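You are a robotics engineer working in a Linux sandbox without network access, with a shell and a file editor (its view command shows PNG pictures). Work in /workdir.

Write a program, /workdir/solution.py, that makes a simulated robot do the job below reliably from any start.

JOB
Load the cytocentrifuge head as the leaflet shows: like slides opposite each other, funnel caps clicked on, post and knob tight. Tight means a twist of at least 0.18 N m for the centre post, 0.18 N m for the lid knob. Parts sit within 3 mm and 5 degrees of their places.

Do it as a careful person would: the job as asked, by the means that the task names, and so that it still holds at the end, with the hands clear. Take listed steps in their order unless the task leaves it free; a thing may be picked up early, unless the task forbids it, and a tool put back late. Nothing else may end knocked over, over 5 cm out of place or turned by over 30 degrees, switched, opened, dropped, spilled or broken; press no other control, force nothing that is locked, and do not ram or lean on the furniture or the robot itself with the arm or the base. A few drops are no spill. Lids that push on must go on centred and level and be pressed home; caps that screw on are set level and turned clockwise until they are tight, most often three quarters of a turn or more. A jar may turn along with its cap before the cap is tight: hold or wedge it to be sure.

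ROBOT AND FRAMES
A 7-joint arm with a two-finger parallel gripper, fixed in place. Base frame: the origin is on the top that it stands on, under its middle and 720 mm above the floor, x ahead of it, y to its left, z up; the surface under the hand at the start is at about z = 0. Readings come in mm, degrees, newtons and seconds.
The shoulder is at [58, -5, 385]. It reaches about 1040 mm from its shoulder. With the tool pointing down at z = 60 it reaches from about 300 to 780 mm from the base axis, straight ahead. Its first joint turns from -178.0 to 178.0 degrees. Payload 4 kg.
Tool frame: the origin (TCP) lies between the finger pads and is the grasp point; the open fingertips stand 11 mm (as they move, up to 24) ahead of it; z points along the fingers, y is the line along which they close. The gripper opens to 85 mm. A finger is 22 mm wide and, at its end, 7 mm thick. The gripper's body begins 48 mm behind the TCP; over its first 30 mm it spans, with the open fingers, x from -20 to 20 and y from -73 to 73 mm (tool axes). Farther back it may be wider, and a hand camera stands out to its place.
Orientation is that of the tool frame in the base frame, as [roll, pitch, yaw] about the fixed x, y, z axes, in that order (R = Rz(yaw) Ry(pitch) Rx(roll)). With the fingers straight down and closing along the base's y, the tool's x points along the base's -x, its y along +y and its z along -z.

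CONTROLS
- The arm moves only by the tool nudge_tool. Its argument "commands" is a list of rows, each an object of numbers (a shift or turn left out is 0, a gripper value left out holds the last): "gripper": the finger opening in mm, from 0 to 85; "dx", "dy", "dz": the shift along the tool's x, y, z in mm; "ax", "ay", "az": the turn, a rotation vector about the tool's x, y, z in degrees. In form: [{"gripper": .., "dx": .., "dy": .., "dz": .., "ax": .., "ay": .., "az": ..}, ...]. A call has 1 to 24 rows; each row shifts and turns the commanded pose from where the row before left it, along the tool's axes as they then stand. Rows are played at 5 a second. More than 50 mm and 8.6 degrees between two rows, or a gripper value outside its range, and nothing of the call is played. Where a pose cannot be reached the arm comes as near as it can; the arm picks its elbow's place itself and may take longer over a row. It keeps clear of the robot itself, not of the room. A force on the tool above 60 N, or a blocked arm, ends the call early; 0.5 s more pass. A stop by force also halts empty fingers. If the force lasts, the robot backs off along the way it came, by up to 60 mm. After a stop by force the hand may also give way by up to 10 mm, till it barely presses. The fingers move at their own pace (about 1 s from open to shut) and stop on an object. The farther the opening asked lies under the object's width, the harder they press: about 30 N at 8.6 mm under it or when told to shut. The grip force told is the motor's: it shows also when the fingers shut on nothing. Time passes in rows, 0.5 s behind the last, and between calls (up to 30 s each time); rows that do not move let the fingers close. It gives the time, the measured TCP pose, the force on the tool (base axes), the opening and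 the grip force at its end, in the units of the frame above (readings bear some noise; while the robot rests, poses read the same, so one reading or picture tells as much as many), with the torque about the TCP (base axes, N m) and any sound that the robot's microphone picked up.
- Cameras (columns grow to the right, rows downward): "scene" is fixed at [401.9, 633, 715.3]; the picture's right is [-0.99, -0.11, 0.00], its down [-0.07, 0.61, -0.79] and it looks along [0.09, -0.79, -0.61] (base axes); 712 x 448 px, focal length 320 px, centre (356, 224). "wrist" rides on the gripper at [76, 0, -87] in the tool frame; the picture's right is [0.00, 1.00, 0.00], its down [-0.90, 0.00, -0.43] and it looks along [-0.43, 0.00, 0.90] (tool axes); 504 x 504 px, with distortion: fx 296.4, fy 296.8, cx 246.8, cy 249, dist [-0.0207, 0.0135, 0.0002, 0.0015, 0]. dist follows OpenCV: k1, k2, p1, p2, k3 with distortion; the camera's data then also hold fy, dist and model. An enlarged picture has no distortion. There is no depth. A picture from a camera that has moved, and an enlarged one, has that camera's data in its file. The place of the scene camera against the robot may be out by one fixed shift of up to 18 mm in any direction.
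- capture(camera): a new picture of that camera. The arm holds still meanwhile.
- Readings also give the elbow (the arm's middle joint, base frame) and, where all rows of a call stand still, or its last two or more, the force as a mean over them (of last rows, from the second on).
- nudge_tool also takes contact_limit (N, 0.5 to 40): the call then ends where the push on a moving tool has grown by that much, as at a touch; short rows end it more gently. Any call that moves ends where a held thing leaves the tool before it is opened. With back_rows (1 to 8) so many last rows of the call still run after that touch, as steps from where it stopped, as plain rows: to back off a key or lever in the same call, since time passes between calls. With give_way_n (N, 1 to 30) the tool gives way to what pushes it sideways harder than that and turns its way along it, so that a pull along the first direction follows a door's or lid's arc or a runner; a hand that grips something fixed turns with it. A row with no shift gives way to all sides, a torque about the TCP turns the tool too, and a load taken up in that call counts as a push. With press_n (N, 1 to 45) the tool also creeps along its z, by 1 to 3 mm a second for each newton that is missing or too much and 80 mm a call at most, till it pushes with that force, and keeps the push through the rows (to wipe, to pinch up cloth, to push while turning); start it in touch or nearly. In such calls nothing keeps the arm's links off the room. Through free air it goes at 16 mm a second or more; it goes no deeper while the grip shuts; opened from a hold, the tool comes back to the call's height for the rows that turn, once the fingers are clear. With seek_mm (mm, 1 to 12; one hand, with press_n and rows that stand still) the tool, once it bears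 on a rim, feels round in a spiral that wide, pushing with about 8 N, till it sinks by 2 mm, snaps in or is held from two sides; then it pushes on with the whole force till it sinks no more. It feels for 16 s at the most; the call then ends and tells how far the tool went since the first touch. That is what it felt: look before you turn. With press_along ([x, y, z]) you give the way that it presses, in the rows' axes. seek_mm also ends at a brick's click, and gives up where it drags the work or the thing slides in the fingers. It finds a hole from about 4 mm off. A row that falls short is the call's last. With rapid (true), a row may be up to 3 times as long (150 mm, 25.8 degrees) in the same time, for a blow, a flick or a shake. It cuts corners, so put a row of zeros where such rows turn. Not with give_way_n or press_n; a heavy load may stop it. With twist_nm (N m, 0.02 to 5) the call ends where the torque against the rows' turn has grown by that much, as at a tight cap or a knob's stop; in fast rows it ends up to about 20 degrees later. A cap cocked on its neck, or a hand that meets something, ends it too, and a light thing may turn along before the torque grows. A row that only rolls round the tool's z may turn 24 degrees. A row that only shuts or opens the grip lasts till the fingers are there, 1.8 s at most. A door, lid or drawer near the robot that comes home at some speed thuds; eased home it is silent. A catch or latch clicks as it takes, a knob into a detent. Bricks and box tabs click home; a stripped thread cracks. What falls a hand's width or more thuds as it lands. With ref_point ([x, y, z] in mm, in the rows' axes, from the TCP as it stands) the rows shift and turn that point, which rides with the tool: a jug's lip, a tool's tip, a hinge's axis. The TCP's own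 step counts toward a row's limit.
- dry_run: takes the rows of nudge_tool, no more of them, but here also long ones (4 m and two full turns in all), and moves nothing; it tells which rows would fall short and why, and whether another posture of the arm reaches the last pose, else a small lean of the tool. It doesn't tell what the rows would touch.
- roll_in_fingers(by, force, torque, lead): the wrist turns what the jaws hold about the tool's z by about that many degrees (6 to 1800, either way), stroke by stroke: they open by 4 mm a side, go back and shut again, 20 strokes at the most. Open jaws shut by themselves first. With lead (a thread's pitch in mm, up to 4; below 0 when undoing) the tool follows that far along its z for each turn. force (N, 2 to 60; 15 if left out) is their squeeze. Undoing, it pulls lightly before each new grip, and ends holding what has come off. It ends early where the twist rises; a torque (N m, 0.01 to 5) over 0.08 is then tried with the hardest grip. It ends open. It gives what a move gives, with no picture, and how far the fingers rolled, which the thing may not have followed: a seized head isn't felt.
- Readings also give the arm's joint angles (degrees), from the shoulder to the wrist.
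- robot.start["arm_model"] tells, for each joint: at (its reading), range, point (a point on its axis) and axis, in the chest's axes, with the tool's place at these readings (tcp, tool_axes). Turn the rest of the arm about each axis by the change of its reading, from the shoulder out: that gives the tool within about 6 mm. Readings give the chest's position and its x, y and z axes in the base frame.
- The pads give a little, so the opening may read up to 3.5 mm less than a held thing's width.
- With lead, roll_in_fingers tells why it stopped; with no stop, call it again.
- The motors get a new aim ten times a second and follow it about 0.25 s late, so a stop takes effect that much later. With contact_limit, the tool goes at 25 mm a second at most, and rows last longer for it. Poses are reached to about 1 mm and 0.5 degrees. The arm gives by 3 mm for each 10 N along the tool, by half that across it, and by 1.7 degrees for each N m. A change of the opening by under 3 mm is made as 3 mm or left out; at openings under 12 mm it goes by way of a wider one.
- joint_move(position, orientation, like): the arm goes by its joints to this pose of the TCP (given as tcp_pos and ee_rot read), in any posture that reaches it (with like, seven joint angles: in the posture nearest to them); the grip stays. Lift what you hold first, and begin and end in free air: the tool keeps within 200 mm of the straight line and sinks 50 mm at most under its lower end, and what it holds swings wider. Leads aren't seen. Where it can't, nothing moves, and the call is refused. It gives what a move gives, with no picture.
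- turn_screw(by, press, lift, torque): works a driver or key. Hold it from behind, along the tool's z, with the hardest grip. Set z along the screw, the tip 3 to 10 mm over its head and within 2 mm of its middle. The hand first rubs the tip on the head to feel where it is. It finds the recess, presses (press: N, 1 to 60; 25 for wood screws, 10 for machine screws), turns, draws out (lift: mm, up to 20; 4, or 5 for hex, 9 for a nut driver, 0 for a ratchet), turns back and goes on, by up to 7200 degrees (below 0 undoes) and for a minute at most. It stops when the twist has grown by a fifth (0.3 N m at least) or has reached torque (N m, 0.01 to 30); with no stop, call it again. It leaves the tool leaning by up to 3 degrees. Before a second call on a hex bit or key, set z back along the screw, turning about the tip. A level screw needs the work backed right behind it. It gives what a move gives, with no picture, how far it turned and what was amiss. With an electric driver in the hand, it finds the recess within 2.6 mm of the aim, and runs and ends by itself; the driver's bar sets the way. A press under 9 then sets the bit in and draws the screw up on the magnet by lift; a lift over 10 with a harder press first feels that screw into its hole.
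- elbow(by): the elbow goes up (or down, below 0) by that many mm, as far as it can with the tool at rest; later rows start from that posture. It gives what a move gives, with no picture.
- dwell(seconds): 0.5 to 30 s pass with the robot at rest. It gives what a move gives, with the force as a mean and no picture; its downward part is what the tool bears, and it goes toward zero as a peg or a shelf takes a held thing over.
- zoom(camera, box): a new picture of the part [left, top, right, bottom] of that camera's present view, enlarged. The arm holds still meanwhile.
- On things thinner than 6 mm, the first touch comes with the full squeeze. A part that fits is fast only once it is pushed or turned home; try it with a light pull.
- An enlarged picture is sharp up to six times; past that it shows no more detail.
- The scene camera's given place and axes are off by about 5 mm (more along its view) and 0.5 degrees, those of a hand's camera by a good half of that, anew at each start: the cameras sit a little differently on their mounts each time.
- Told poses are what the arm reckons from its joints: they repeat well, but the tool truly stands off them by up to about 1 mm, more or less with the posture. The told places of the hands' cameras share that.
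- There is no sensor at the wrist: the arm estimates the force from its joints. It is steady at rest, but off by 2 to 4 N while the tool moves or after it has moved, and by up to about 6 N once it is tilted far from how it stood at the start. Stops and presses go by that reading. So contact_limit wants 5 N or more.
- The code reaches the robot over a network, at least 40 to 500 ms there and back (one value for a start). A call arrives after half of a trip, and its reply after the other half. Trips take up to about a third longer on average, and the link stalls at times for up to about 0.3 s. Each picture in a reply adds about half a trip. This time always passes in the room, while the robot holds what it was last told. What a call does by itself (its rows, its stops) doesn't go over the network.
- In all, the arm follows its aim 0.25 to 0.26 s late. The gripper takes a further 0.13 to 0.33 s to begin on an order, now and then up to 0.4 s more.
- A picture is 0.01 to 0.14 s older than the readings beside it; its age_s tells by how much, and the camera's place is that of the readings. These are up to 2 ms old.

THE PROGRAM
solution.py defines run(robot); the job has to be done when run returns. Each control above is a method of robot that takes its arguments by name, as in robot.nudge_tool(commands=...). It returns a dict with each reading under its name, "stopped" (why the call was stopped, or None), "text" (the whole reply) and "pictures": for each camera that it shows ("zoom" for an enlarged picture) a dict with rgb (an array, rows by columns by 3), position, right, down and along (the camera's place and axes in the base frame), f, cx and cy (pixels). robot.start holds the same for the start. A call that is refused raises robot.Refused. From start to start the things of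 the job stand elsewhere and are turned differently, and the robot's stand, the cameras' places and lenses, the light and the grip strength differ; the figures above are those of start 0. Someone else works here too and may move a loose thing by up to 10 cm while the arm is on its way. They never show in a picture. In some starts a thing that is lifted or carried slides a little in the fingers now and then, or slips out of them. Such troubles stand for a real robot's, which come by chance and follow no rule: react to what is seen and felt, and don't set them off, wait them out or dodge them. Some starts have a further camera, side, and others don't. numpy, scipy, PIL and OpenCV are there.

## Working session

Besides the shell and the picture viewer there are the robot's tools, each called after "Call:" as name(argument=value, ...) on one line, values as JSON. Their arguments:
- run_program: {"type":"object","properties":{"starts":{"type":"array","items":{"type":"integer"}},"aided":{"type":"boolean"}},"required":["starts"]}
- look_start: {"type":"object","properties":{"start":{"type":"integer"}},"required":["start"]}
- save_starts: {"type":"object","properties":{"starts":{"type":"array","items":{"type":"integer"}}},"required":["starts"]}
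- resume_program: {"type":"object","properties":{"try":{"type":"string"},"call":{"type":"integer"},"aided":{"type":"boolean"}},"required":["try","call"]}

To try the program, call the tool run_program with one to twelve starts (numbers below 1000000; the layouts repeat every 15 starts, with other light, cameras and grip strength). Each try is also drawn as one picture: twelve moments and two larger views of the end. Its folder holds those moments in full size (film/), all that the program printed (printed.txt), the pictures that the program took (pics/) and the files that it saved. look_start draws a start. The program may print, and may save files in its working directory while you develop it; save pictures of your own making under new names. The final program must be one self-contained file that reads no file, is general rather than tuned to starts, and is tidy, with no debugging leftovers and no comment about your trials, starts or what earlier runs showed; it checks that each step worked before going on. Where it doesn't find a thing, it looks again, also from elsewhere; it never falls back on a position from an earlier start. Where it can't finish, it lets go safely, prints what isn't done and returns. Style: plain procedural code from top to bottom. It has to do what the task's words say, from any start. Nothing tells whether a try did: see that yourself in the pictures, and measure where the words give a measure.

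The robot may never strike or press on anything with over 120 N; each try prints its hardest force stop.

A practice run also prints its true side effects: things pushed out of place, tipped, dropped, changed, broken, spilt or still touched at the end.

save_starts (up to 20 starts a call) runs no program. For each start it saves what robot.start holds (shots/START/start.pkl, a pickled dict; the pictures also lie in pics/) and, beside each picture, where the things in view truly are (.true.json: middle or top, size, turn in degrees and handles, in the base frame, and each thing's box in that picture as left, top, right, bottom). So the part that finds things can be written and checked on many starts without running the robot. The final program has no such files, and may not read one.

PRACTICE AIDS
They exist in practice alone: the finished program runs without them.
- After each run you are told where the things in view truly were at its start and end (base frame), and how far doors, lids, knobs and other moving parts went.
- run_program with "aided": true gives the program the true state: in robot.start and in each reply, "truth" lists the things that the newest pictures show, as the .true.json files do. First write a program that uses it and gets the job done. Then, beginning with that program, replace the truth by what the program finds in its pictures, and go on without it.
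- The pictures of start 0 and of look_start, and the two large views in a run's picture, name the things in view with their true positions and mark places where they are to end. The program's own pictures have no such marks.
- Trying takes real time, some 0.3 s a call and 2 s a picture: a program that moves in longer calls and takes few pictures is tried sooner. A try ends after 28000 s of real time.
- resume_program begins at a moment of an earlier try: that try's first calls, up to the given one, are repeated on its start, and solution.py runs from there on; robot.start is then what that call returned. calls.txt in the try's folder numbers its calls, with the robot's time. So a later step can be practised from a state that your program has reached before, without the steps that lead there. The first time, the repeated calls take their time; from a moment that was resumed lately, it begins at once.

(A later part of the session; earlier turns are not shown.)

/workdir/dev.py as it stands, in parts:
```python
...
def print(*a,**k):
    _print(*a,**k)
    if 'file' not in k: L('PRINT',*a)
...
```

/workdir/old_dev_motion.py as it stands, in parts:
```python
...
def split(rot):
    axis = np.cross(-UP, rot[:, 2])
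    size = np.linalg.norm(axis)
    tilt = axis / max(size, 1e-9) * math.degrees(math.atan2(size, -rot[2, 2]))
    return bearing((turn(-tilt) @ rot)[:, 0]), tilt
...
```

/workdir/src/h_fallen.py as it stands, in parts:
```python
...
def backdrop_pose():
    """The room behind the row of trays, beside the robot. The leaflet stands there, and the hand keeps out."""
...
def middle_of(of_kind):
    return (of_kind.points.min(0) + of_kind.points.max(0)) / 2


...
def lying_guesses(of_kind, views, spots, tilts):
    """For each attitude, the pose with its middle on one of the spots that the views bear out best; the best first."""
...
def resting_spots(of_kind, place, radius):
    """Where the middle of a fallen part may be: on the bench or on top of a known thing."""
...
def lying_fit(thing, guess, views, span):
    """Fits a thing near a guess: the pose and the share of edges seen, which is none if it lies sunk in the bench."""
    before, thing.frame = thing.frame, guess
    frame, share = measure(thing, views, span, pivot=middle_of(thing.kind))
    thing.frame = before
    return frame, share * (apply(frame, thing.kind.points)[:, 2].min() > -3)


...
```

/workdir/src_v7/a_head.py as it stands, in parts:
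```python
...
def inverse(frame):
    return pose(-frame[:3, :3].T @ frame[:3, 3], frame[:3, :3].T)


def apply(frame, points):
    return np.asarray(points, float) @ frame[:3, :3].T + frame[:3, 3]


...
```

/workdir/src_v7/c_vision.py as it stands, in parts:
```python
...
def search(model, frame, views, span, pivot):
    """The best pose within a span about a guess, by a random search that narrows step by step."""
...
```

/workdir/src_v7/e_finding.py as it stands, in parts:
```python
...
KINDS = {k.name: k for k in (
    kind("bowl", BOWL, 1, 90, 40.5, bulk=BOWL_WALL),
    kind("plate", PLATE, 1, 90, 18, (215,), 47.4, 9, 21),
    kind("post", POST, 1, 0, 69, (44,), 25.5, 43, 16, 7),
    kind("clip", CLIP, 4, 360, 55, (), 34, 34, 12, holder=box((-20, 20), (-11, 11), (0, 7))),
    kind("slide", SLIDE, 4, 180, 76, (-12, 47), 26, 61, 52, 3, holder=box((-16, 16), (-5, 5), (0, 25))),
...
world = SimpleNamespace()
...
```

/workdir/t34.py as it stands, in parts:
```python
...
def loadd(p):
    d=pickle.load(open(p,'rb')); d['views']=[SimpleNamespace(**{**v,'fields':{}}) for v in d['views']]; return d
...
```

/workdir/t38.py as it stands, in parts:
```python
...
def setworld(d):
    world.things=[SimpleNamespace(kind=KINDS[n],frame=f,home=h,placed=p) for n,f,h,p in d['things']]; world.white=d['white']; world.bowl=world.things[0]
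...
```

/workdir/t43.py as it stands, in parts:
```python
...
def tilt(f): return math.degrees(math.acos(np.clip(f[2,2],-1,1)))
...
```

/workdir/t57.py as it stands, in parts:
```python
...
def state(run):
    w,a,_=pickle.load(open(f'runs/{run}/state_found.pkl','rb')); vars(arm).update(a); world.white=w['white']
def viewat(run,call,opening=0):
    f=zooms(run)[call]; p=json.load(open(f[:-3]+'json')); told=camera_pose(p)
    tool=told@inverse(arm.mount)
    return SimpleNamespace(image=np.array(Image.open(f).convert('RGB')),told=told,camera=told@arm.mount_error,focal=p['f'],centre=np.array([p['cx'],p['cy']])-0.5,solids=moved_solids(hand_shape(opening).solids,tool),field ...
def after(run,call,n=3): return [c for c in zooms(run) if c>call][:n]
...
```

View /workdir/v/a.png

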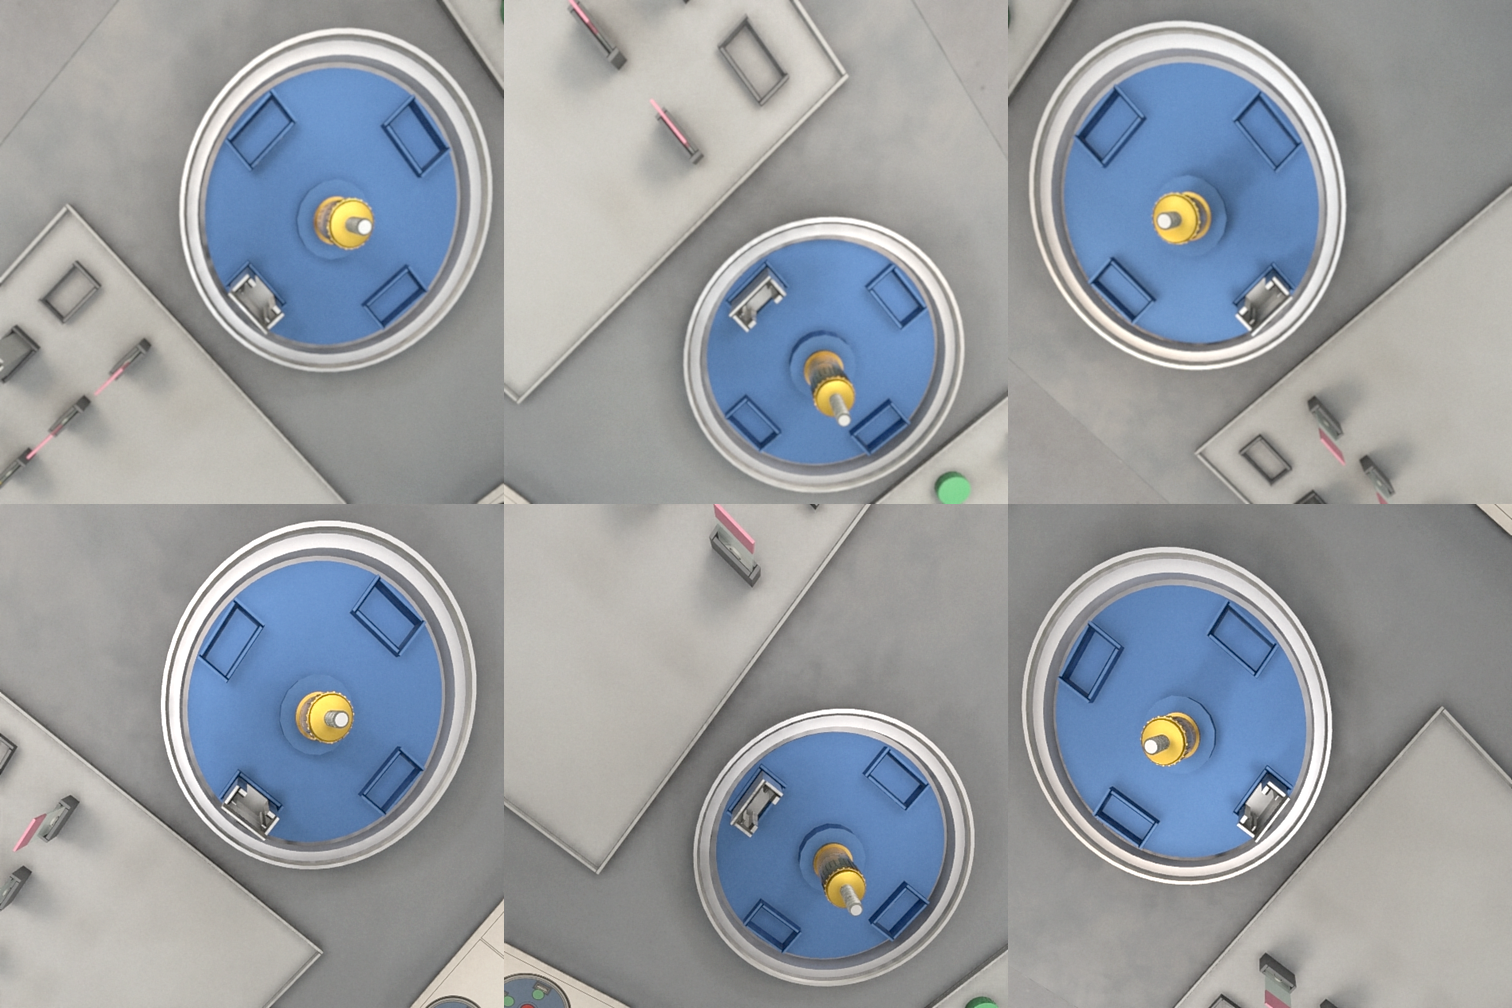

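```bash
cd /workdir && grep -E "DROP|PRINT|LIES" runs/039_start71/log.txt | head -8 | cut -c1-200; grep -B3 -A2 "DROP" runs/039_start71/log.txt | cut -c1-200; cat > t58.py <<'E'
from t57 import *
def ds(k,f): return '%s tilt%.0f up%s'%(apply(f,middle_of(k)).round(),tilt(f),f[2,:3].round(2))
def setup(r,c):
    state(r)
    for l in open(f'runs/{r}/log.txt'):
        w=l.split()
        if len(w)>2 and w[1]=='LIES' and int(w[0])>c: n=int(w[2]); break
    d=loadd(f'runs/{r}/f{n:03d}.pkl'); setworld(d); k=KINDS[d['name']]
    for t in world.things: t.fallen=False
    t=SimpleNamespace(kind=k,frame=np.eye(4),home=d['home'],placed=False,fallen=True,shunned=[]); world.things.append(t)
    vs=[viewat(r,c) for c in after(r,c)]
    return t,vs
if __name__=='__main__':
  for p in sys.argv[1:]:
    r,c,x,y=p.split(':'); t,vs=setup(r,int(c)); k=t.kind
    spots=resting_spots(k,np.array([float(x),float(y),0]),110)
    t0=time.time(); G=lying_guesses(k,vs,spots,(0,90,180)); print(p,len(spots),'%.0fs'%(time.time()-t0))
    tried=[]
    for i,(s,f) in enumerate(G):
        pl=apply(f,middle_of(k))
        if all(np.linalg.norm((pl-o)[:2])>20 for o in tried): tried.append(pl); print('  ',i,'%.3f'%s,ds(k,f))
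    B=inverse(backdrop_pose()); print('backdrop',apply(B,[[323,-271,25],[320,155,23]]))
E
python3 t58.py 039_start60:162:500:30 039_start66:107:412:-44 039_start79:552:510:38
```

```text
92 DROP plate 13
94 PRINT the plate has slipped out of the fingers
108 LIES 44 plate [422. -56.  10.] False  0.24
115 LIES 64 plate [474. -98.  20.] False  0.31
122 LIES 84 plate [ 446. -136.   10.] False  0.26
136 LIES 107 plate [ 477. -100.   80.] False  0.29
144 LIES 127 plate [ 438. -135.   20.] False  0.33
151 LIES 147 plate [ 459. -156.   10.] False  0.29
90 nudge_tool 3  t178/204 [361.6 117.3  34.2] F [-2.3  2.2 -0.3] Tz 0.12 op 47.2 31.0 J [ 21  50   0 130   0   1  -3] 
91 nudge_tool 5  t180/206 [361.4 117.1  48.1] F [ 0.9 -1.7 -4.6] Tz 0.11 op 47.2 29.8 J [ 21  47   0 130   0   3  -3] 
92 nudge_tool 4  t182/207 [361.1 117.2  69.2] F [ 0.  -1.4 -6.2] Tz -0.04 op 47.2 30.0 J [ 21  43   0 130   0   6  -3] 
92 DROP plate 13
93 nudge_tool 14  t186/211 [437.6 -40.9 195.7] F [ 0.5 -1.5 -0.8] Tz 0.00 op 64.0 0.0 J [ -4  28   3 116  -2  37  24]  heard: thud
94 nudge_tool 2  t188/213 [437.4 -40.9 195.4] F [ 0.4 -1.6 -0.7] Tz 0.00 op 0.0 25.2 J [ -4  28   3 116  -2  37  24] 
039_start60:162:500:30 21183 17s
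   0 0.469 [516. 137.  20.] tilt90 up[1. 0. 0.]
   2 0.413 [593.  56.  20.] tilt90 up[-1. -0.  0.]
   6 0.389 [604.  39.  40.] tilt90 up[-1. -0.  0.]
   10 0.368 [464.  56.  10.] tilt0 up[0. 0. 1.]
   13 0.362 [548.  67.  30.] tilt90 up[-1. -0.  0.]
   15 0.357 [481. -76.  40.] tilt0 up[0. 0. 1.]
   16 0.352 [432.  56.  10.] tilt90 up[-1. -0.  0.]
   17 0.348 [502.  28.  50.] tilt0 up[0. 0. 1.]
   19 0.342 [478. 130.  20.] tilt90 up[0. 1. 0.]
   34 0.301 [526.  81.  10.] tilt0 up[0. 0. 1.]
   37 0.288 [492.  67.  60.] tilt0 up[0. 0. 1.]
   48 0.276 [400.   8.  10.] tilt90 up[-1. -0.  0.]
   63 0.253 [450. 102.  10.] tilt90 up[-0.71 -0.71  0.  ]
   70 0.249 [453. -48.  10.] tilt0 up[0. 0. 1.]
   78 0.243 [446. 123.  10.] tilt90 up[-1. -0.  0.]
   79 0.242 [450. -24.  10.] tilt0 up[0. 0. 1.]
   83 0.233 [450.  39.  10.] tilt90 up[0. 1. 0.]
   118 0.199 [516. -14.  20.] tilt90 up[-1. -0.  0.]
   120 0.198 [495. 109.  10.] tilt90 up[1. 0. 0.]
   122 0.197 [506. -70.  50.] tilt90 up[ 0. -1.  0.]
   128 0.192 [456.  18.  10.] tilt0 up[0. 0. 1.]
   136 0.186 [537. 134.  10.] tilt90 up[-0.71 -0.71  0.  ]
   151 0.171 [558.  46.  30.] tilt90 up[0. 1. 0.]
   156 0.165 [551.  92.  40.] tilt90 up[0. 1. 0.]
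   167 0.159 [530. 102.  20.] tilt90 up[-0.71  0.71  0.  ]
   178 0.152 [579.  88.  40.] tilt90 up[0.71 0.71 0.  ]
   208 0.131 [607.  18.  20.] tilt90 up[-0.71  0.71  0.  ]
   211 0.131 [526. -76.  80.] tilt90 up[-0.71 -0.71  0.  ]
   221 0.122 [505.  84.  50.] tilt90 up[-0.71  0.71  0.  ]
   233 0.107 [530.  42.  40.] tilt90 up[-0.71  0.71  0.  ]
backdrop [[193.17 249.9   25.  ]
 [481.08 -64.09  23.  ]]
039_start66:107:412:-44 20474 14s
   0 0.441 [326. -32.  10.] tilt90 up[1. 0. 0.]
   1 0.441 [306. -52.  10.] tilt90 up[-1. -0.  0.]
   2 0.396 [519. -28.  20.] tilt90 up[-1. -0.  0.]
   5 0.377 [386.  -7.  80.] tilt90 up[-1. -0.  0.]
   6 0.375 [404.   7.  10.] tilt0 up[0. 0. 1.]
   7 0.370 [348. -18.  20.] tilt90 up[1. 0. 0.]
   10 0.363 [ 376. -147.   10.] tilt0 up[0. 0. 1.]
   13 0.355 [428.  49.  30.] tilt90 up[1. 0. 0.]
   16 0.345 [516.  -7.  10.] tilt0 up[0. 0. 1.]
   23 0.323 [491.   4.  10.] tilt0 up[0. 0. 1.]
   24 0.318 [463.   7.  10.] tilt0 up[0. 0. 1.]
   28 0.310 [410. -46.  60.] tilt180 up[ 0.  0. -1.]
   30 0.305 [ 365. -126.   10.] tilt0 up[0. 0. 1.]
   33 0.301 [365. -28.  10.] tilt0 up[0. 0. 1.]
   44 0.271 [ 362. -102.   10.] tilt0 up[0. 0. 1.]
   51 0.258 [516. -49.  40.] tilt90 up[0. 1. 0.]
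   57 0.246 [414.  24.  10.] tilt90 up[1. 0. 0.]
   62 0.241 [432. -10.  80.] tilt90 up[-1. -0.  0.]
   68 0.232 [365. -77.  20.] tilt0 up[0. 0. 1.]
   82 0.221 [ 407. -150.   70.] tilt180 up[ 0.  0. -1.]
   89 0.211 [494. -24.  30.] tilt90 up[0. 1. 0.]
   93 0.209 [404. -24.  80.] tilt180 up[ 0.  0. -1.]
   96 0.208 [316. -74.  10.] tilt90 up[-0.71  0.71  0.  ]
   108 0.198 [410.  63.  30.] tilt90 up[0.71 0.71 0.  ]
   157 0.162 [463. -18.  30.] tilt90 up[0. 1. 0.]
   159 0.162 [ 428. -150.   70.] tilt90 up[ 0.71 -0.71  0.  ]
   164 0.157 [334. -56.  20.] tilt90 up[ 0.71 -0.71  0.  ]
   173 0.153 [438.  14.  40.] tilt90 up[0. 1. 0.]
   181 0.147 [452.  32.  10.] tilt90 up[-0.71  0.71  0.  ]
   222 0.120 [ 393. -126.   30.] tilt90 up[0.71 0.71 0.  ]
   223 0.118 [386. -88.  60.] tilt90 up[ 0.71 -0.71  0.  ]
   227 0.111 [442. -32.  30.] tilt90 up[-0.71  0.71  0.  ]
backdrop [[192.37 200.31  25.  ]
 [498.73 -95.71  23.  ]]
039_start79:552:510:38 25516 0s
backdrop [[-592.42 -111.68   25.  ]
 [-280.14  178.09   23.  ]]
```

```bash
cd /workdir && for f in runs/*/log.txt; do if grep -q "slipped out" $f && ! grep -q DROP $f; then echo "== $f"; grep -B4 "slipped out" $f | grep -E "nudge|slipped|TAKE" | tail -n 8 | cut -c1-170; fi; done 2>/dev/null | head -120
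```

```text
== runs/015_start6/log.txt
82 nudge_tool 3  t289/628 [462.4 141.7  60.8] F [1.2 0.4 0.4] Tz 0.03 op 33.8 32.6 
83 nudge_tool 5  t290/633 [462.2 141.3  95.8] F [ 1.6  1.2 -1.9] Tz -0.30 op 33.8 33.3 
84 nudge_tool 17  t292/637 [462.2 133.4 227. ] F [0.6 0.5 0.2] Tz -0.13 op 0.0 26.6 stopped in row 4: the held thing left the tool; the commanded pose is 
85 nudge_tool 15  t296/646 [449.9  -8.3 221.2] F [0.8 1.1 1.1] Tz -0.05 op 0.0 26.2  heard: thud, thud
85 PRINT the clip has slipped out of the fingers
== runs/016_start2/log.txt
287 nudge_tool 11  t827/1538 [759.  -73.7 137. ] F [-1.5 -0.4  0.8] Tz 0.01 op 20.4 32.5 
289 nudge_tool 3  t830/1545 [757.7 -72.2 100.4] F [-0.9 -0.9 -0.3] Tz -0.06 op 0.0 21.7 stopped in row 3: the held thing left the tool; the commanded pose is now the meas
289 PRINT the funnel has slipped out of the fingers
== runs/028_start46/log.txt
325 nudge_tool 3  t752/1334 [ 889.6 -141.    82.3] F [-0.3  2.1 -0.1] Tz -0.11 op 20.5 39.2 J [  -9   83   36   26  -60   58 -127] 
326 nudge_tool 4  t754/1336 [ 889.4 -141.1   96.4] F [-1.   2.5 -0.2] Tz -0.16 op 20.5 40.1 J [  -9   82   36   26  -60   58 -127] 
327 nudge_tool 4  t755/1339 [ 889.6 -141.6  117.7] F [-0.7  2.1 -0.4] Tz -0.17 op 20.5 39.6 J [  -9   80   37   26  -59   60 -128] 
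328 nudge_tool 16  t757/1344 [797.3 -38.9 250.8] F [-1.   1.5  0.3] Tz -0.07 op 0.0 28.8 J [   9   54   40   66  -59   54 -119] stopped in row 10: the held thing left the
328 PRINT the funnel has slipped out of the fingers
== runs/028_start52/log.txt
126 nudge_tool 4  t385/763 [448.8 245.6  75.1] F [ 1.3  0.  -1.6] Tz -0.09 op 33.9 38.4 J [ 28  49  -7 104  10  28   0] 
127 nudge_tool 4  t387/766 [449.  245.7  96.2] F [ 1.2 -0.5 -0.9] Tz -0.22 op 33.9 37.2 J [ 27  46  -7 104  10  31   0] 
128 nudge_tool 24  t392/777 [586.8   8.4 228. ] F [ 1.5 -0.5 -1. ] Tz -0.11 op 33.9 38.3 J [ 19  41  30  86 -23  59 -94] 
129 nudge_tool 6  t394/780 [608.3 -28.2 222.2] F [ 1.6 -0.9  0.4] Tz -0.03 op 0.0 1.6 J [  17   45   36   82  -28   62 -111] stopped in row 5: the held thing left the too
129 PRINT the clip has slipped out of the fingers
== runs/028_start55/log.txt
485 nudge_tool 3  t1077/2003 [243.3 152.2  35.1] F [-1.8 -1.1  2.4] Tz 0.07 op 34.1 38.6 J [ 38  51  -2 141 -14  -8  13] 
486 nudge_tool 5  t1078/2007 [244.2 153.4  48.9] F [-1.4 -0.1 -0.1] Tz -0.03 op 34.1 38.8 J [ 38  48  -2 141 -14  -5  13] 
487 nudge_tool 4  t1080/2010 [244.7 154.2  69.9] F [-2.2 -0.3  0.3] Tz -0.05 op 34.1 38.7 J [ 40  43   0 142 -14  -1  13] 
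488 nudge_tool 20  t1082/2015 [334.8  85.7 201.3] F [-2.8 -1.6  2.1] Tz 0.10 op 0.0 22.3 J [ 33  21  19 129 -10  35  20] stopped in row 9: the held thing left the tool; t
488 PRINT the knob has slipped out of the fingers
== runs/028_start57/log.txt
445 nudge_tool 3  t1070/2019 [244.1 238.   34.3] F [-0.7 -0.1  0.2] Tz -0.08 op 33.2 31.1 J [ 53  50   1 134   8  -4  -9] 
446 nudge_tool 4  t1071/2022 [244.3 238.2  47.7] F [-0.5  0.6 -0.7] Tz -0.18 op 33.2 31.0 J [ 52  47   0 134   8  -2  -9] 
447 nudge_tool 4  t1073/2025 [244.5 237.4  68.9] F [-0.3 -0.1 -1.4] Tz -0.19 op 33.2 30.8 J [ 52  43   0 135   8   2  -9] 
448 nudge_tool 22  t1075/2031 [336.9 146.  201.3] F [-0.4  1.8 -1.3] Tz -0.13 op 0.0 16.6 J [ 26  21  -2 128   1  31   5] stopped in row 10: the held thing left the tool;
448 PRINT the knob has slipped out of the fingers
== runs/033_start2/log.txt
59 nudge_tool 5 {'contact_limit': 12} t139/114 [312.3  86.5  33.5] F [ 0.4 -0.5 -0.4] Tz -0.03 op 65.1 0.0 J [ 13  51  -7 140 -28 -12  36] 
60 nudge_tool 3  t142/116 [312.3  86.7  33.2] F [-0.4  0.1 -1. ] Tz -0.04 op 47.2 32.2 J [ 13  51  -7 140 -28 -12  36] 
61 nudge_tool 4  t143/118 [312.8  86.6  48.2] F [-0.1 -0.8 -5.1] Tz -0.20 op 47.2 32.0 J [ 14  48  -6 140 -28  -9  36] 
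62 nudge_tool 4  t145/120 [312.2  85.8  69.2] F [ 0.1  0.1 -0.8] Tz 0.16 op 23.9 1.2 J [ 16  43  -3 141 -29  -4  36] stopped in row 4: the held thing left the tool; the c
62 PRINT the plate has slipped out of the fingers
== runs/034_start61/log.txt
249 nudge_tool 3  t562/545 [798.8 -37.   81.6] F [-0.2 -1.3  0.6] Tz 0.26 op 20.4 28.8 J [   4   81   45   25  -48   78 -146] 
250 nudge_tool 4  t564/547 [799.2 -37.6  95.3] F [ 0.4 -0.2  1.9] Tz 0.12 op 0.0 20.8 J [   4   80   45   24  -48   79 -147] stopped in row 4: the held thing left the too
250 PRINT the funnel has slipped out of the fingers
269 nudge_tool 5 {'contact_limit': 12} t624/596 [800.  -37.1  81.1] F [ 0.5 -0.6  0.9] Tz 0.13 op 40.0 0.0 J [   3   82   44   23  -46   78 -147] 
270 nudge_tool 3  t626/598 [800.1 -37.1  81.2] F [ 0.6 -0.8  1.3] Tz 0.12 op 20.4 29.2 J [   3   82   44   23  -46   78 -147] 
271 nudge_tool 4  t627/600 [800.1 -37.4  94.7] F [ 0.8  0.7 -0.1] Tz 0.12 op 20.4 28.4 J [   3   81   44   23  -46   80 -147] 
272 nudge_tool 4  t628/601 [799.9 -38.1 116.1] F [-0.4  0.6 -0.5] Tz 0.22 op 0.0 22.1 J [   3   79   44   22  -45   81 -148] stopped in row 4: the held thing left the too
272 PRINT the funnel has slipped out of the fingers
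== runs/034_start62/log.txt
92 nudge_tool 4  t207/186 [183.3 172.3 105.5] F [1.3 0.4 0.5] Tz 0.02 op 24.0 43.6 J [ 50  36  -2 141  -6  13  -9] 
93 nudge_tool 22  t210/189 [358.8  61.9 236.8] F [0.4 1.4 1.3] Tz 0.00 op 0.0 23.5 J [ 22  21  13 118  -4  52  11] stopped in row 13: the held thing left the tool; the co
93 PRINT the post has slipped out of the fingers
152 nudge_tool 5 {'contact_limit': 12} t445/374 [448.9 218.9  60.9] F [2.  1.2 3. ] Tz 0.05 op 52.0 0.0 J [ 25  50  -6 107  10  24   2] 
153 nudge_tool 3  t447/375 [449.1 219.   61.2] F [1.9 1.3 3.1] Tz 0.02 op 34.0 41.9 J [ 25  50  -6 107  10  24   2] 
154 nudge_tool 4  t449/377 [448.8 219.   74.9] F [2.1 1.9 1.7] Tz -0.08 op 34.0 42.3 J [ 25  48  -6 107  10  26   3] 
155 nudge_tool 4  t450/379 [448.6 218.8  96.1] F [2.  1.  2.3] Tz 0.11 op 17.2 0.9 J [ 25  45  -7 107  10  28   3] stopped in row 4: the held thing left the tool; the com
155 PRINT the clip has slipped out of the fingers
== runs/038_start74/log.txt
447 nudge_tool 3  t1045/1297 [247.3 234.5  34.8] F [-0.5  0.3 -0.4] Tz -0.15 op 34.0 44.6 J [ 51  49   0 134   6  -4 -13] 
448 nudge_tool 4  t1046/1299 [247.7 233.6  49.1] F [-0.6  0.1 -1.7] Tz -0.28 op 34.0 44.9 J [ 51  47   0 135   6  -2 -12] 
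449 nudge_tool 4  t1048/1300 [247.7 233.6  70. ] F [-1.8  0.  -1.6] Tz -0.04 op 34.0 44.4 J [ 50  43   0 135   6   2 -12] 
450 nudge_tool 22  t1051/1303 [368.6 109.9 200.7] F [-2.3  0.3 -1.4] Tz -0.16 op 0.0 31.5 J [ 20  22   1 125   0  33   5] stopped in row 12: the held thing left the tool;
450 PRINT the knob has slipped out of the fingers
== runs/038_start75/log.txt
180 nudge_tool 5 {'contact_limit': 12} t487/503 [438.9 216.5  60.3] F [0.1 0.4 1.4] Tz 0.27 op 52.1 0.1 J [ 25  49  -7 109  15  22   2] 
181 nudge_tool 3  t489/505 [439.2 216.2  60.2] F [0.1 0.6 0.7] Tz 0.19 op 34.0 39.8 J [ 24  50  -7 108  15  23   2] 
182 nudge_tool 4  t491/507 [439.5 215.9  74.5] F [-1.   1.1  0.3] Tz -0.08 op 34.0 39.6 J [ 24  48  -8 108  14  25   3] 
183 nudge_tool 4  t492/509 [439.  216.4  95.8] F [-0.7  0.8  0.3] Tz -0.13 op 0.0 1.0 J [ 24  45  -9 108  14  28   3] stopped in row 4: the held thing left the tool; the 
183 PRINT the clip has slipped out of the fingers
```

```bash
cd /workdir && cat > t59.py <<'E'
from t58 import *
def cases():
    out=[]
    for f in sorted(glob.glob('runs/03[4-9]*/log.txt')+glob.glob('runs/04*/log.txt')):
        r=f.split('/')[1]; L=open(f).read().split('\n'); last=None
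        if not os.path.exists(f'runs/{r}/state_found.pkl'): continue
        for i,l in enumerate(L):
            if ' nudge_tool ' in l: last=l
            if 'slipped out' in l:
                c=int(l.split()[0]); xy=re.search(r' t\d+/\d+ \[([^\]]*)\]',last).group(1).split()[:2]
                nxt=[m for m in L[i+1:] if ' LIES ' in m or 'slipped' in m or 'REGRASP' in m or 'TAKE' in m]
                found=None
                for m in nxt:
                    if ' LIES ' not in m: break
                    if 'True' in m: found=[float(x) for x in re.search(r'True \[([^\]]*)\]',m).group(1).split()]; break
                if nxt and ' LIES ' in nxt[0]: out.append((r,c,float(xy[0]),float(xy[1]),l.split()[3],found))
    return out
import os
def one(case):
    r,c,x,y,name,found=case; o=[]
    try: t,vs=setup(r,c)
    except Exception as e: return '%s %s'%(case,e)
    k=t.kind; spots=resting_spots(k,np.array([x,y,0]),110); G=lying_guesses(k,vs,spots,(0,90,180))
    o.append('%s'%(case,)); tried=[]; rows=[]
    for i,(s,f) in enumerate(G):
        pl=apply(f,middle_of(k))
        if len(tried)<14 and all(np.linalg.norm((pl-q)[:2])>20 for q in tried):
            tried.append(pl)
            near=[g for _,g in G if np.linalg.norm((apply(g,middle_of(k))-pl)[:2])<20][:3]
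            f2,sh=max((lying_fit(t,g,vs,(5,5,8,20,20,25)) for g in near),key=lambda a:a[1])
            rows.append((sh,len(tried),s,ds(k,f2)))
    for sh,n,s,d in sorted(rows,reverse=True)[:3]: o.append('    share %.2f rank %d score %.2f %s'%(sh,n,s,d))
    return '\n'.join(o)
if __name__=='__main__':
    from multiprocessing import Pool
    with Pool(int(os.cpu_count())) as p:
        for s in p.imap(one,cases()): print(s,flush=True)
E
nproc; OMP_NUM_THREADS=1 OPENBLAS_NUM_THREADS=1 timeout 570 python3 t59.py
```

```text
2
('034_start61', 250, 799.2, -37.6, 'funnel', [793.0, -42.0, 37.0])
    share 1.00 rank 1 score 0.73 [793. -41.  37.] tilt1 up[ 0.02 -0.01  1.  ]
    share 0.73 rank 8 score 0.49 [804. -35.  37.] tilt5 up[0.03 0.07 1.  ]
    share 0.69 rank 7 score 0.50 [865. -53.  23.] tilt90 up[ 1.   -0.06  0.  ]
('034_start61', 272, 799.9, -38.1, 'funnel', [831.0, -51.0, 19.0])
    share 0.96 rank 14 score 0.38 [831. -51.  19.] tilt85 up[0.99 0.08 0.08]
    share 0.96 rank 1 score 0.73 [831. -51.  19.] tilt85 up[0.99 0.08 0.09]
    share 0.65 rank 11 score 0.47 [834. -81.  23.] tilt91 up[-0.97 -0.25 -0.02]
('034_start62', 93, 358.8, 61.9, 'post', [313.0, 88.0, 57.0])
    share 0.91 rank 1 score 0.64 [313.  88.  58.] tilt0 up[-0.01 -0.    1.  ]
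    share 0.47 rank 3 score 0.09 [339. 103.  11.] tilt91 up[ 0.    1.   -0.02]
    share 0.00 rank 4 score 0.09 [330.  53.   8.] tilt105 up[-0.02  0.97 -0.26]
('034_start62', 155, 448.6, 218.8, 'clip', [449.0, 219.0, 33.0])
    share 0.90 rank 1 score 0.63 [449. 218.  33.] tilt1 up[-0.01 -0.    1.  ]
    share 0.63 rank 8 score 0.20 [418. 214.   8.] tilt87 up[0.05 1.   0.06]
    share 0.60 rank 7 score 0.24 [437. 205.  28.] tilt91 up[ 0.05  1.   -0.02]
('038_start74', 450, 368.6, 109.9, 'knob', None)
('038_start75', 183, 439.0, 216.4, 'clip', None)
    share 0.80 rank 1 score 0.74 [424. 202.  19.] tilt87 up[-0.02  1.    0.05]
    share 0.77 rank 8 score 0.19 [425. 202.  16.] tilt98 up[-0.04 -0.99 -0.14]
    share 0.77 rank 6 score 0.23 [425. 202.  16.] tilt98 up[-0.04 -0.99 -0.14]
('039_start60', 82, 556.5, -18.7, 'post', [471.0, 1.0, 47.0])
    share 0.49 rank 6 score 0.08 [527.  17.  41.] tilt94 up[ 0.    1.   -0.06]
    share 0.48 rank 3 score 0.14 [485.  -2.  48.] tilt96 up[-0.    0.99 -0.1 ]
    share 0.46 rank 2 score 0.15 [476.   8.  34.] tilt76 up[-0.    0.97  0.25]
('039_start60', 162, 500.0, 29.7, 'clip', None)
    share 0.83 rank 8 score 0.35 [496.  31.  30.] tilt172 up[-0.07 -0.11 -0.99]
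    share 0.59 rank 9 score 0.34 [474. 134.  16.] tilt89 up[-0.04  1.    0.02]
    share 0.55 rank 10 score 0.34 [604.  52.  15.] tilt88 up[1.   0.   0.03]
('039_start63', 111, 581.3, 12.7, 'post', [503.0, 39.0, 44.0])
    share 0.55 rank 2 score 0.16 [517.  47.  39.] tilt114 up[ 0.01  0.92 -0.4 ]
    share 0.50 rank 4 score 0.07 [555.  55.  32.] tilt101 up[-0.01  0.98 -0.18]
    share 0.49 rank 1 score 0.20 [527.  30.  23.] tilt93 up[ 0.    1.   -0.05]
('039_start63', 184, 530.5, -37.2, 'clip', [593.0, -33.0, 32.0])
    share 0.90 rank 1 score 0.51 [594. -32.  31.] tilt72 up[0.11 0.95 0.3 ]
    share 0.62 rank 7 score 0.29 [592. -40.  24.] tilt101 up[ 0.97  0.15 -0.19]
    share 0.55 rank 14 score 0.22 [633. -43.  33.] tilt69 up[0.73 0.59 0.35]
('039_start63', 236, 334.6, 139.3, 'clip', [302.0, 126.0, 12.0])
    share 0.87 rank 1 score 0.54 [300. 127.   6.] tilt90 up[ 0.01 -1.   -0.  ]
    share 0.54 rank 14 score 0.13 [306. 130.  23.] tilt91 up[-1.   -0.02 -0.01]
    share 0.47 rank 11 score 0.14 [248.  71.   8.] tilt91 up[-0.06  1.   -0.02]
('039_start63', 307, 531.1, -35.8, 'clip', [562.0, -22.0, 41.0])
    share 0.91 rank 1 score 0.46 [562. -22.  41.] tilt82 up[0.1  0.98 0.15]
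    share 0.62 rank 8 score 0.29 [633. -33.  42.] tilt78 up[-0.2   0.96  0.21]
    share 0.61 rank 9 score 0.27 [530.  68.  80.] tilt157 up[-0.18  0.35 -0.92]
('039_start63', 442, 395.2, 368.4, 'clip', [347.0, 360.0, 18.0])
    share 0.68 rank 1 score 0.70 [345. 359.  17.] tilt83 up[ 0.16 -0.98  0.12]
    share 0.61 rank 8 score 0.29 [345. 355.  16.] tilt83 up[-0.32 -0.94  0.12]
    share 0.57 rank 2 score 0.59 [405. 395.  12.] tilt88 up[-0.03 -1.    0.03]
('039_start64', 106, 815.1, 153.1, 'clip', [803.0, 132.0, 30.0])
    share 0.86 rank 1 score 0.66 [801. 132.  33.] tilt88 up[1.   0.02 0.03]
    share 0.68 rank 5 score 0.36 [839. 141.  13.] tilt83 up[-0.08  0.99  0.12]
    share 0.63 rank 11 score 0.25 [774.  99.  63.] tilt178 up[ 0.01 -0.03 -1.  ]
('039_start64', 179, 631.5, -17.8, 'clip', [556.0, -102.0, 18.0])
    share 0.80 rank 2 score 0.66 [557. -99.  25.] tilt94 up[ 0.99  0.09 -0.07]
    share 0.54 rank 14 score 0.09 [658.  13.  26.] tilt88 up[-0.33  0.94  0.03]
    share 0.31 rank 11 score 0.14 [562. -45.   7.] tilt87 up[ 0.01 -1.    0.04]
('039_start66', 107, 412.4, -44.0, 'clip', [323.0, -271.0, 25.0])
    share 0.94 rank 11 score 0.31 [416. -44.  34.] tilt170 up[ 0.11  0.14 -0.98]
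    share 0.61 rank 4 score 0.37 [390.   2.  79.] tilt89 up[-0.97  0.23  0.02]
    share 0.60 rank 2 score 0.40 [517. -24.  19.] tilt81 up[-0.99 -0.04  0.16]
('039_start67', 154, 502.9, 18.5, 'clip', [460.0, 69.0, 12.0])
    share 1.00 rank 1 score 0.70 [460.  67.  13.] tilt81 up[-0.04  0.99  0.15]
    share 0.80 rank 10 score 0.27 [457.  72.  13.] tilt87 up[ 0.04 -1.    0.05]
    share 0.64 rank 6 score 0.32 [437.  18.  10.] tilt99 up[ 0.06  0.99 -0.16]
('039_start67', 225, 543.2, 76.8, 'clip', [606.0, 78.0, 8.0])
    share 0.87 rank 8 score 0.32 [606.  77.   9.] tilt92 up[-0.05 -1.   -0.04]
    share 0.86 rank 1 score 0.76 [606.  77.   9.] tilt92 up[-0.06 -1.   -0.04]
    share 0.58 rank 13 score 0.21 [537.  74.  32.] tilt177 up[-0.06  0.02 -1.  ]
('039_start71', 94, 437.4, -40.9, 'plate', None)
    share 0.97 rank 1 score 0.41 [424. -54.  27.] tilt165 up[-0.24  0.11 -0.96]
    share 0.00 rank 14 score 0.14 [ 440. -128.   19.] tilt102 up[-0.87 -0.45 -0.21]
    share 0.00 rank 13 score 0.15 [388.  10.   6.] tilt91 up[-0.04  1.   -0.03]
('039_start73', 122, 480.4, -81.8, 'clip', [486.0, -87.0, 44.0])
    share 0.79 rank 3 score 0.35 [486. -87.  43.] tilt68 up[-0.93 -0.01  0.37]
    share 0.79 rank 2 score 0.38 [486. -87.  43.] tilt68 up[-0.93 -0.01  0.37]
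    share 0.70 rank 12 score 0.24 [475. -93.  13.] tilt78 up[0.06 0.97 0.21]
('039_start73', 162, 385.1, 271.8, 'clip', [366.0, 258.0, 18.0])
    share 0.92 rank 2 score 0.61 [370. 262.  21.] tilt80 up[0.09 0.98 0.17]
    share 0.88 rank 1 score 0.69 [367. 257.  17.] tilt100 up[-0.1  -0.98 -0.17]
    share 0.85 rank 8 score 0.25 [365. 259.  18.] tilt100 up[ 0.12 -0.98 -0.17]
('039_start79', 75, 465.0, -3.3, 'post', [474.0, 13.0, 71.0])
    share 0.93 rank 1 score 0.60 [474.  12.  73.] tilt0 up[-0. -0.  1.]
('039_start79', 267, 344.2, -320.7, 'funnel', [370.0, -355.0, 19.0])
    share 1.00 rank 1 score 0.62 [ 369. -354.   23.] tilt87 up[-0.98  0.18  0.06]
    share 0.76 rank 4 score 0.54 [ 406. -323.   15.] tilt89 up[-1.    0.09  0.03]
    share 0.75 rank 5 score 0.54 [ 336. -391.   11.] tilt91 up[ 0.99  0.1  -0.02]
('039_start79', 440, 306.9, -114.7, 'cap', [308.0, -117.0, 10.0])
    share 0.96 rank 1 score 0.59 [ 308. -117.   14.] tilt1 up[-0.01 -0.    1.  ]
('039_start79', 552, 510.5, 38.5, 'knob', [320.0, 155.0, 23.0])
```

```bash
cd /workdir && for s in 63 64 67 73; do echo "=== $s"; grep -E "DROP|PRINT|LIES|REGRASP|SNAP" runs/039_start$s/log.txt | cut -c1-150 | head -42; done
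```

```text
=== 63
88 SNAP found real 208s
103 SNAP plate real 245s
109 DROP post 17
111 PRINT the post has slipped out of the fingers
125 LIES 61 post [544.  22.  10.] False  0.31
132 LIES 102 post [509.  43.  30.] True [503.  39.  44.] tilt74 up[0.01 0.96 0.27] low17.0 0.66
132 REGRASP post w 25.5 op 34.5 flaw -13 lean 29/45 -> [352. 130.  60.] tilt0 up[0. 0. 1.] low7.0
138 PRINT it found no way there; nothing moved
151 LIES 137 post [352. 130.  57.] True [351. 130.  57.] tilt0 up[0. 0. 1.] low4.0 0.89
176 SNAP post real 535s
182 DROP clip 14
184 PRINT the clip has slipped out of the fingers
198 LIES 187 clip [592. -32.  30.] True [593. -33.  32.] tilt76 up[0.   0.97 0.25] low17.1 0.85
198 REGRASP clip w 34 op 40 flaw -58 lean 20/20 -> [352. 130.  22.] tilt76 up[0.   0.97 0.25] low7.0
214 LIES 228 clip [354. 131.  14.] True [354. 131.  12.] tilt90 up[-0.  1.  0.] low3.6 0.95
214 REGRASP clip w 34 op 43.0 flaw -12 lean 0/0 -> [352. 130.  15.] tilt90 up[0. 1. 0.] low7.0
230 LIES 269 clip [353. 131.  12.] True [353. 130.  12.] tilt90 up[-0.    1.    0.01] low3.6 0.90
230 REGRASP clip w 34 op 43.0 flaw -1 lean 30/60 -> [352. 130.  36.] tilt0 up[0. 0. 1.] low7.0
235 PRINT it found no way there; nothing moved
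236 PRINT the clip has slipped out of the fingers
243 LIES 307 clip [352. 130. 290.] False  0.27
257 LIES 348 clip [301. 125.  10.] True [302. 126.  12.] tilt90 up[-0. -1.  0.] low4.0 0.89
257 REGRASP clip w 34 op 43.0 flaw -12 lean 0/0 -> [352. 130.  15.] tilt90 up[ 0. -1.  0.] low7.0
273 LIES 389 clip [353. 130.  12.] True [353. 130.  12.] tilt90 up[-0. -1.  0.] low4.0 0.85
273 REGRASP clip w 34 op 43.0 flaw -1 lean 45/45 -> [352. 130.  36.] tilt0 up[0. 0. 1.] low7.0
282 PRINT it found no way there; nothing moved
297 LIES 430 clip [352. 130.  33.] True [351. 130.  33.] tilt0 up[0. 0. 1.] low4.0 0.92
305 DROP clip 1
307 PRINT the clip has slipped out of the fingers
321 LIES 474 clip [561. -24.  40.] True [562. -22.  41.] tilt84 up[0.11 0.99 0.11] low28.4 0.84
321 REGRASP clip w 34 op 43.0 flaw -7 lean 9/0 -> [352. 130.  15.] tilt90 up[0. 1. 0.] low7.0
336 LIES 515 clip [352. 131.  57.] True [353. 131.  54.] tilt89 up[0.27 0.96 0.01] low41.8 0.94
336 REGRASP clip w 34 op 43.0 flaw -18 lean 46/45 -> [352. 130.  36.] tilt0 up[0. 0. 1.] low7.0
353 LIES 535 clip [352. 130.  86.] False  0.31
367 LIES 576 clip [403. 132.  10.] True [403. 132.  12.] tilt90 up[ 0. -1.  0.] low3.5 0.91
367 REGRASP clip w 34 op 43.0 flaw -1 lean 30/60 -> [352. 130.  36.] tilt0 up[0. 0. 1.] low7.0
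386 LIES 599 clip [352. 129.  91.] False  0.27
400 LIES 640 clip [312. 131.  10.] True [315. 130.  12.] tilt90 up[-0. -1. -0.] low4.1 0.88
400 REGRASP clip w 34 op 43.0 flaw -12 lean 0/0 -> [352. 130.  15.] tilt90 up[ 0. -1.  0.] low7.0
415 LIES 681 clip [352. 130.  28.] True [351. 130.  28.] tilt90 up[ 0. -1.  0.] low19.6 0.90
415 REGRASP clip w 34 op 43.0 flaw -18 lean 30/60 -> [352. 130.  36.] tilt0 up[0. 0. 1.] low7.0
433 LIES 722 clip [352. 131.  54.] True [351. 134.  33.] tilt0 up[ 0. -0.  1.] low4.2 0.89
=== 64
59 SNAP found real 146s
74 SNAP plate real 180s
98 SNAP post real 316s
104 DROP clip 2
106 PRINT the clip has slipped out of the fingers
120 LIES 76 clip [802. 133.  30.] True [803. 132.  30.] tilt90 up[1. 0. 0.] low12.5 0.84
120 REGRASP clip w 16 op 25.0 flaw -1 lean 30/60 -> [580. 177.  36.] tilt0 up[0. 0. 1.] low7.0
140 LIES 117 clip [580. 177.  34.] True [581. 177.  33.] tilt0 up[-0.  0.  1.] low4.4 0.94
177 DROP clip 8
179 PRINT the clip has slipped out of the fingers
193 LIES 151 clip [669.   2.  10.] False  0.00
200 LIES 192 clip [560. -96.  20.] True [ 556. -102.   18.] tilt90 up[1. 0. 0.] low0.9 0.77
    L('REGRASP',thing.kind.name,'w',pinch.width,'op',pinch.opening,'flaw %.0f lean %.0f/%.0f ->'%(pinch.flaw,lean(frame),lean(goal)),desc(thing.kind,g
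=== 67
88 SNAP found real 186s
103 SNAP plate real 219s
129 SNAP post real 362s
152 DROP clip 9
154 PRINT the clip has slipped out of the fingers
168 LIES 77 clip [459.  70.  10.] True [460.  69.  12.] tilt90 up[ 0. -1.  0.] low3.8 0.72
168 REGRASP clip w 52 op 58 flaw -55 lean 0/0 -> [356.  62.  15.] tilt90 up[ 0. -1.  0.] low7.0
184 LIES 118 clip [357.  61.  12.] True [358.  61.  12.] tilt90 up[-0. -1.  0.] low4.0 0.83
184 REGRASP clip w 34 op 43.0 flaw -1 lean 45/45 -> [356.  62.  36.] tilt0 up[0. 0. 1.] low7.0
201 LIES 159 clip [358.  62.  33.] True [358.  62.  33.] tilt0 up[0. 0. 1.] low4.0 0.93
223 DROP clip 18
225 PRINT the clip has slipped out of the fingers
239 LIES 209 clip [605.  79.  10.] True [606.  78.   8.] tilt90 up[-0.   -1.    0.01] low-0.5 0.59
239 REGRASP clip w 34 op 43.0 flaw -12 lean 1/0 -> [356.  62.  15.] tilt90 up[ 0. -1.  0.] low7.0
255 LIES 250 clip [357.  62.  70.] False  0.34
269 LIES 291 clip [394.  40.  20.] True [395.  44.  21.] tilt90 up[-1.  0.  0.] low4.2 0.87
    L('REGRASP',thing.kind.name,'w',pinch.width,'op',pinch.opening,'flaw %.0f lean %.0f/%.0f ->'%(pinch.flaw,lean(frame),lean(goal)),desc(thing.kind,g
=== 73
56 SNAP found real 142s
72 SNAP plate real 177s
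98 SNAP post real 319s
120 DROP clip 18
122 PRINT the clip has slipped out of the fingers
136 LIES 78 clip [479. -83.  40.] True [486. -87.  44.] tilt69 up[ 0.93 -0.    0.36] low17.7 0.88
136 REGRASP clip w 16 op 25.0 flaw -13 lean 39/30 -> [302.  83.  36.] tilt0 up[0. 0. 1.] low7.0
154 LIES 119 clip [302.  83.  33.] True [301.  83.  33.] tilt0 up[ 0. -0.  1.] low3.7 0.93
160 DROP clip 1
162 PRINT the clip has slipped out of the fingers
176 LIES 159 clip [366. 259.  10.] True [366. 258.  18.] tilt102 up[ 0.01 -0.98 -0.2 ] low4.4 0.91
176 REGRASP clip w 34 op 43.0 flaw -18 lean 12/0 -> [302.  83.  15.] tilt90 up[ 0. -1.  0.] low7.0
191 LIES 188 clip [304.  83.  71.] False  0.26
205 LIES 229 clip [239.  74.  10.] True [240.  74.  12.] tilt89 up[-0.    1.    0.01] low3.7 0.88
205 REGRASP clip w 58 op 64 flaw -55 lean 20/20 -> [302.  83.  15.] tilt89 up[-0.    1.    0.01] low7.0
220 LIES 252 clip [303.  83.  70.] False  0.21
234 LIES 293 clip [379.  95.  10.] True [379.  93.  12.] tilt90 up[-0. -1.  0.] low3.9 0.83
234 REGRASP clip w 34 op 43.0 flaw -1 lean 30/60 -> [302.  83.  36.] tilt0 up[0. 0. 1.] low7.0
239 PRINT the fingers met something on their way to the clip
246 LIES 334 clip [379.  93.  12.] True [380.  93.  12.] tilt90 up[ 0.   -1.    0.01] low3.3 0.81
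246 REGRASP clip w 34 op 43.0 flaw -1 lean 30/60 -> [302.  83.  36.] tilt0 up[0. 0. 1.] low7.0
250 PRINT the fingers met something on their way to the clip
257 LIES 375 clip [380.  93.  12.] True [380.  93.  12.] tilt90 up[ 0. -1.  0.] low4.2 0.86
257 REGRASP clip w 34 op 43.0 flaw -1 lean 30/60 -> [302.  83.  36.] tilt0 up[0. 0. 1.] low7.0
261 PRINT the fingers met something on their way to the clip
268 LIES 416 clip [380.  93.  12.] True [380.  93.  12.] tilt90 up[ 0.   -1.    0.01] low3.6 0.86
268 REGRASP clip w 34 op 43.0 flaw -1 lean 30/60 -> [302.  83.  36.] tilt0 up[0. 0. 1.] low7.0
272 PRINT the fingers met something on their way to the clip
279 LIES 457 clip [380.  93.  12.] True [380.  93.  12.] tilt90 up[ 0.   -1.    0.01] low3.5 0.89
279 REGRASP clip w 34 op 43.0 flaw -1 lean 30/60 -> [302.  83.  36.] tilt0 up[0. 0. 1.] low7.0
283 PRINT the fingers met something on their way to the clip
290 LIES 498 clip [380.  93.  12.] True [380.  93.  12.] tilt90 up[-0.   -1.    0.01] low3.8 0.87
290 REGRASP clip w 34 op 43.0 flaw -1 lean 30/60 -> [302.  83.  36.] tilt0 up[0. 0. 1.] low7.0
294 PRINT the fingers met something on their way to the clip
301 LIES 539 clip [380.  93.  12.] True [380.  93.  12.] tilt90 up[-0.   -1.    0.01] low3.4 0.89
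301 REGRASP clip w 34 op 43.0 flaw -1 lean 30/60 -> [302.  83.  36.] tilt0 up[0. 0. 1.] low7.0
305 PRINT the fingers met something on their way to the clip
312 LIES 580 clip [380.  93.  12.] True [380.  93.  12.] tilt89 up[ 0.   -1.    0.01] low3.5 0.90
312 REGRASP clip w 34 op 43.0 flaw -1 lean 29/60 -> [302.  83.  36.] tilt0 up[0. 0. 1.] low7.0
316 PRINT the fingers met something on their way to the clip
323 LIES 621 clip [380.  93.  12.] True [380.  93.  12.] tilt90 up[-0.   -1.    0.01] low3.5 0.90
323 REGRASP clip w 34 op 43.0 flaw -1 lean 30/60 -> [302.  83.  36.] tilt0 up[0. 0. 1.] low7.0
```

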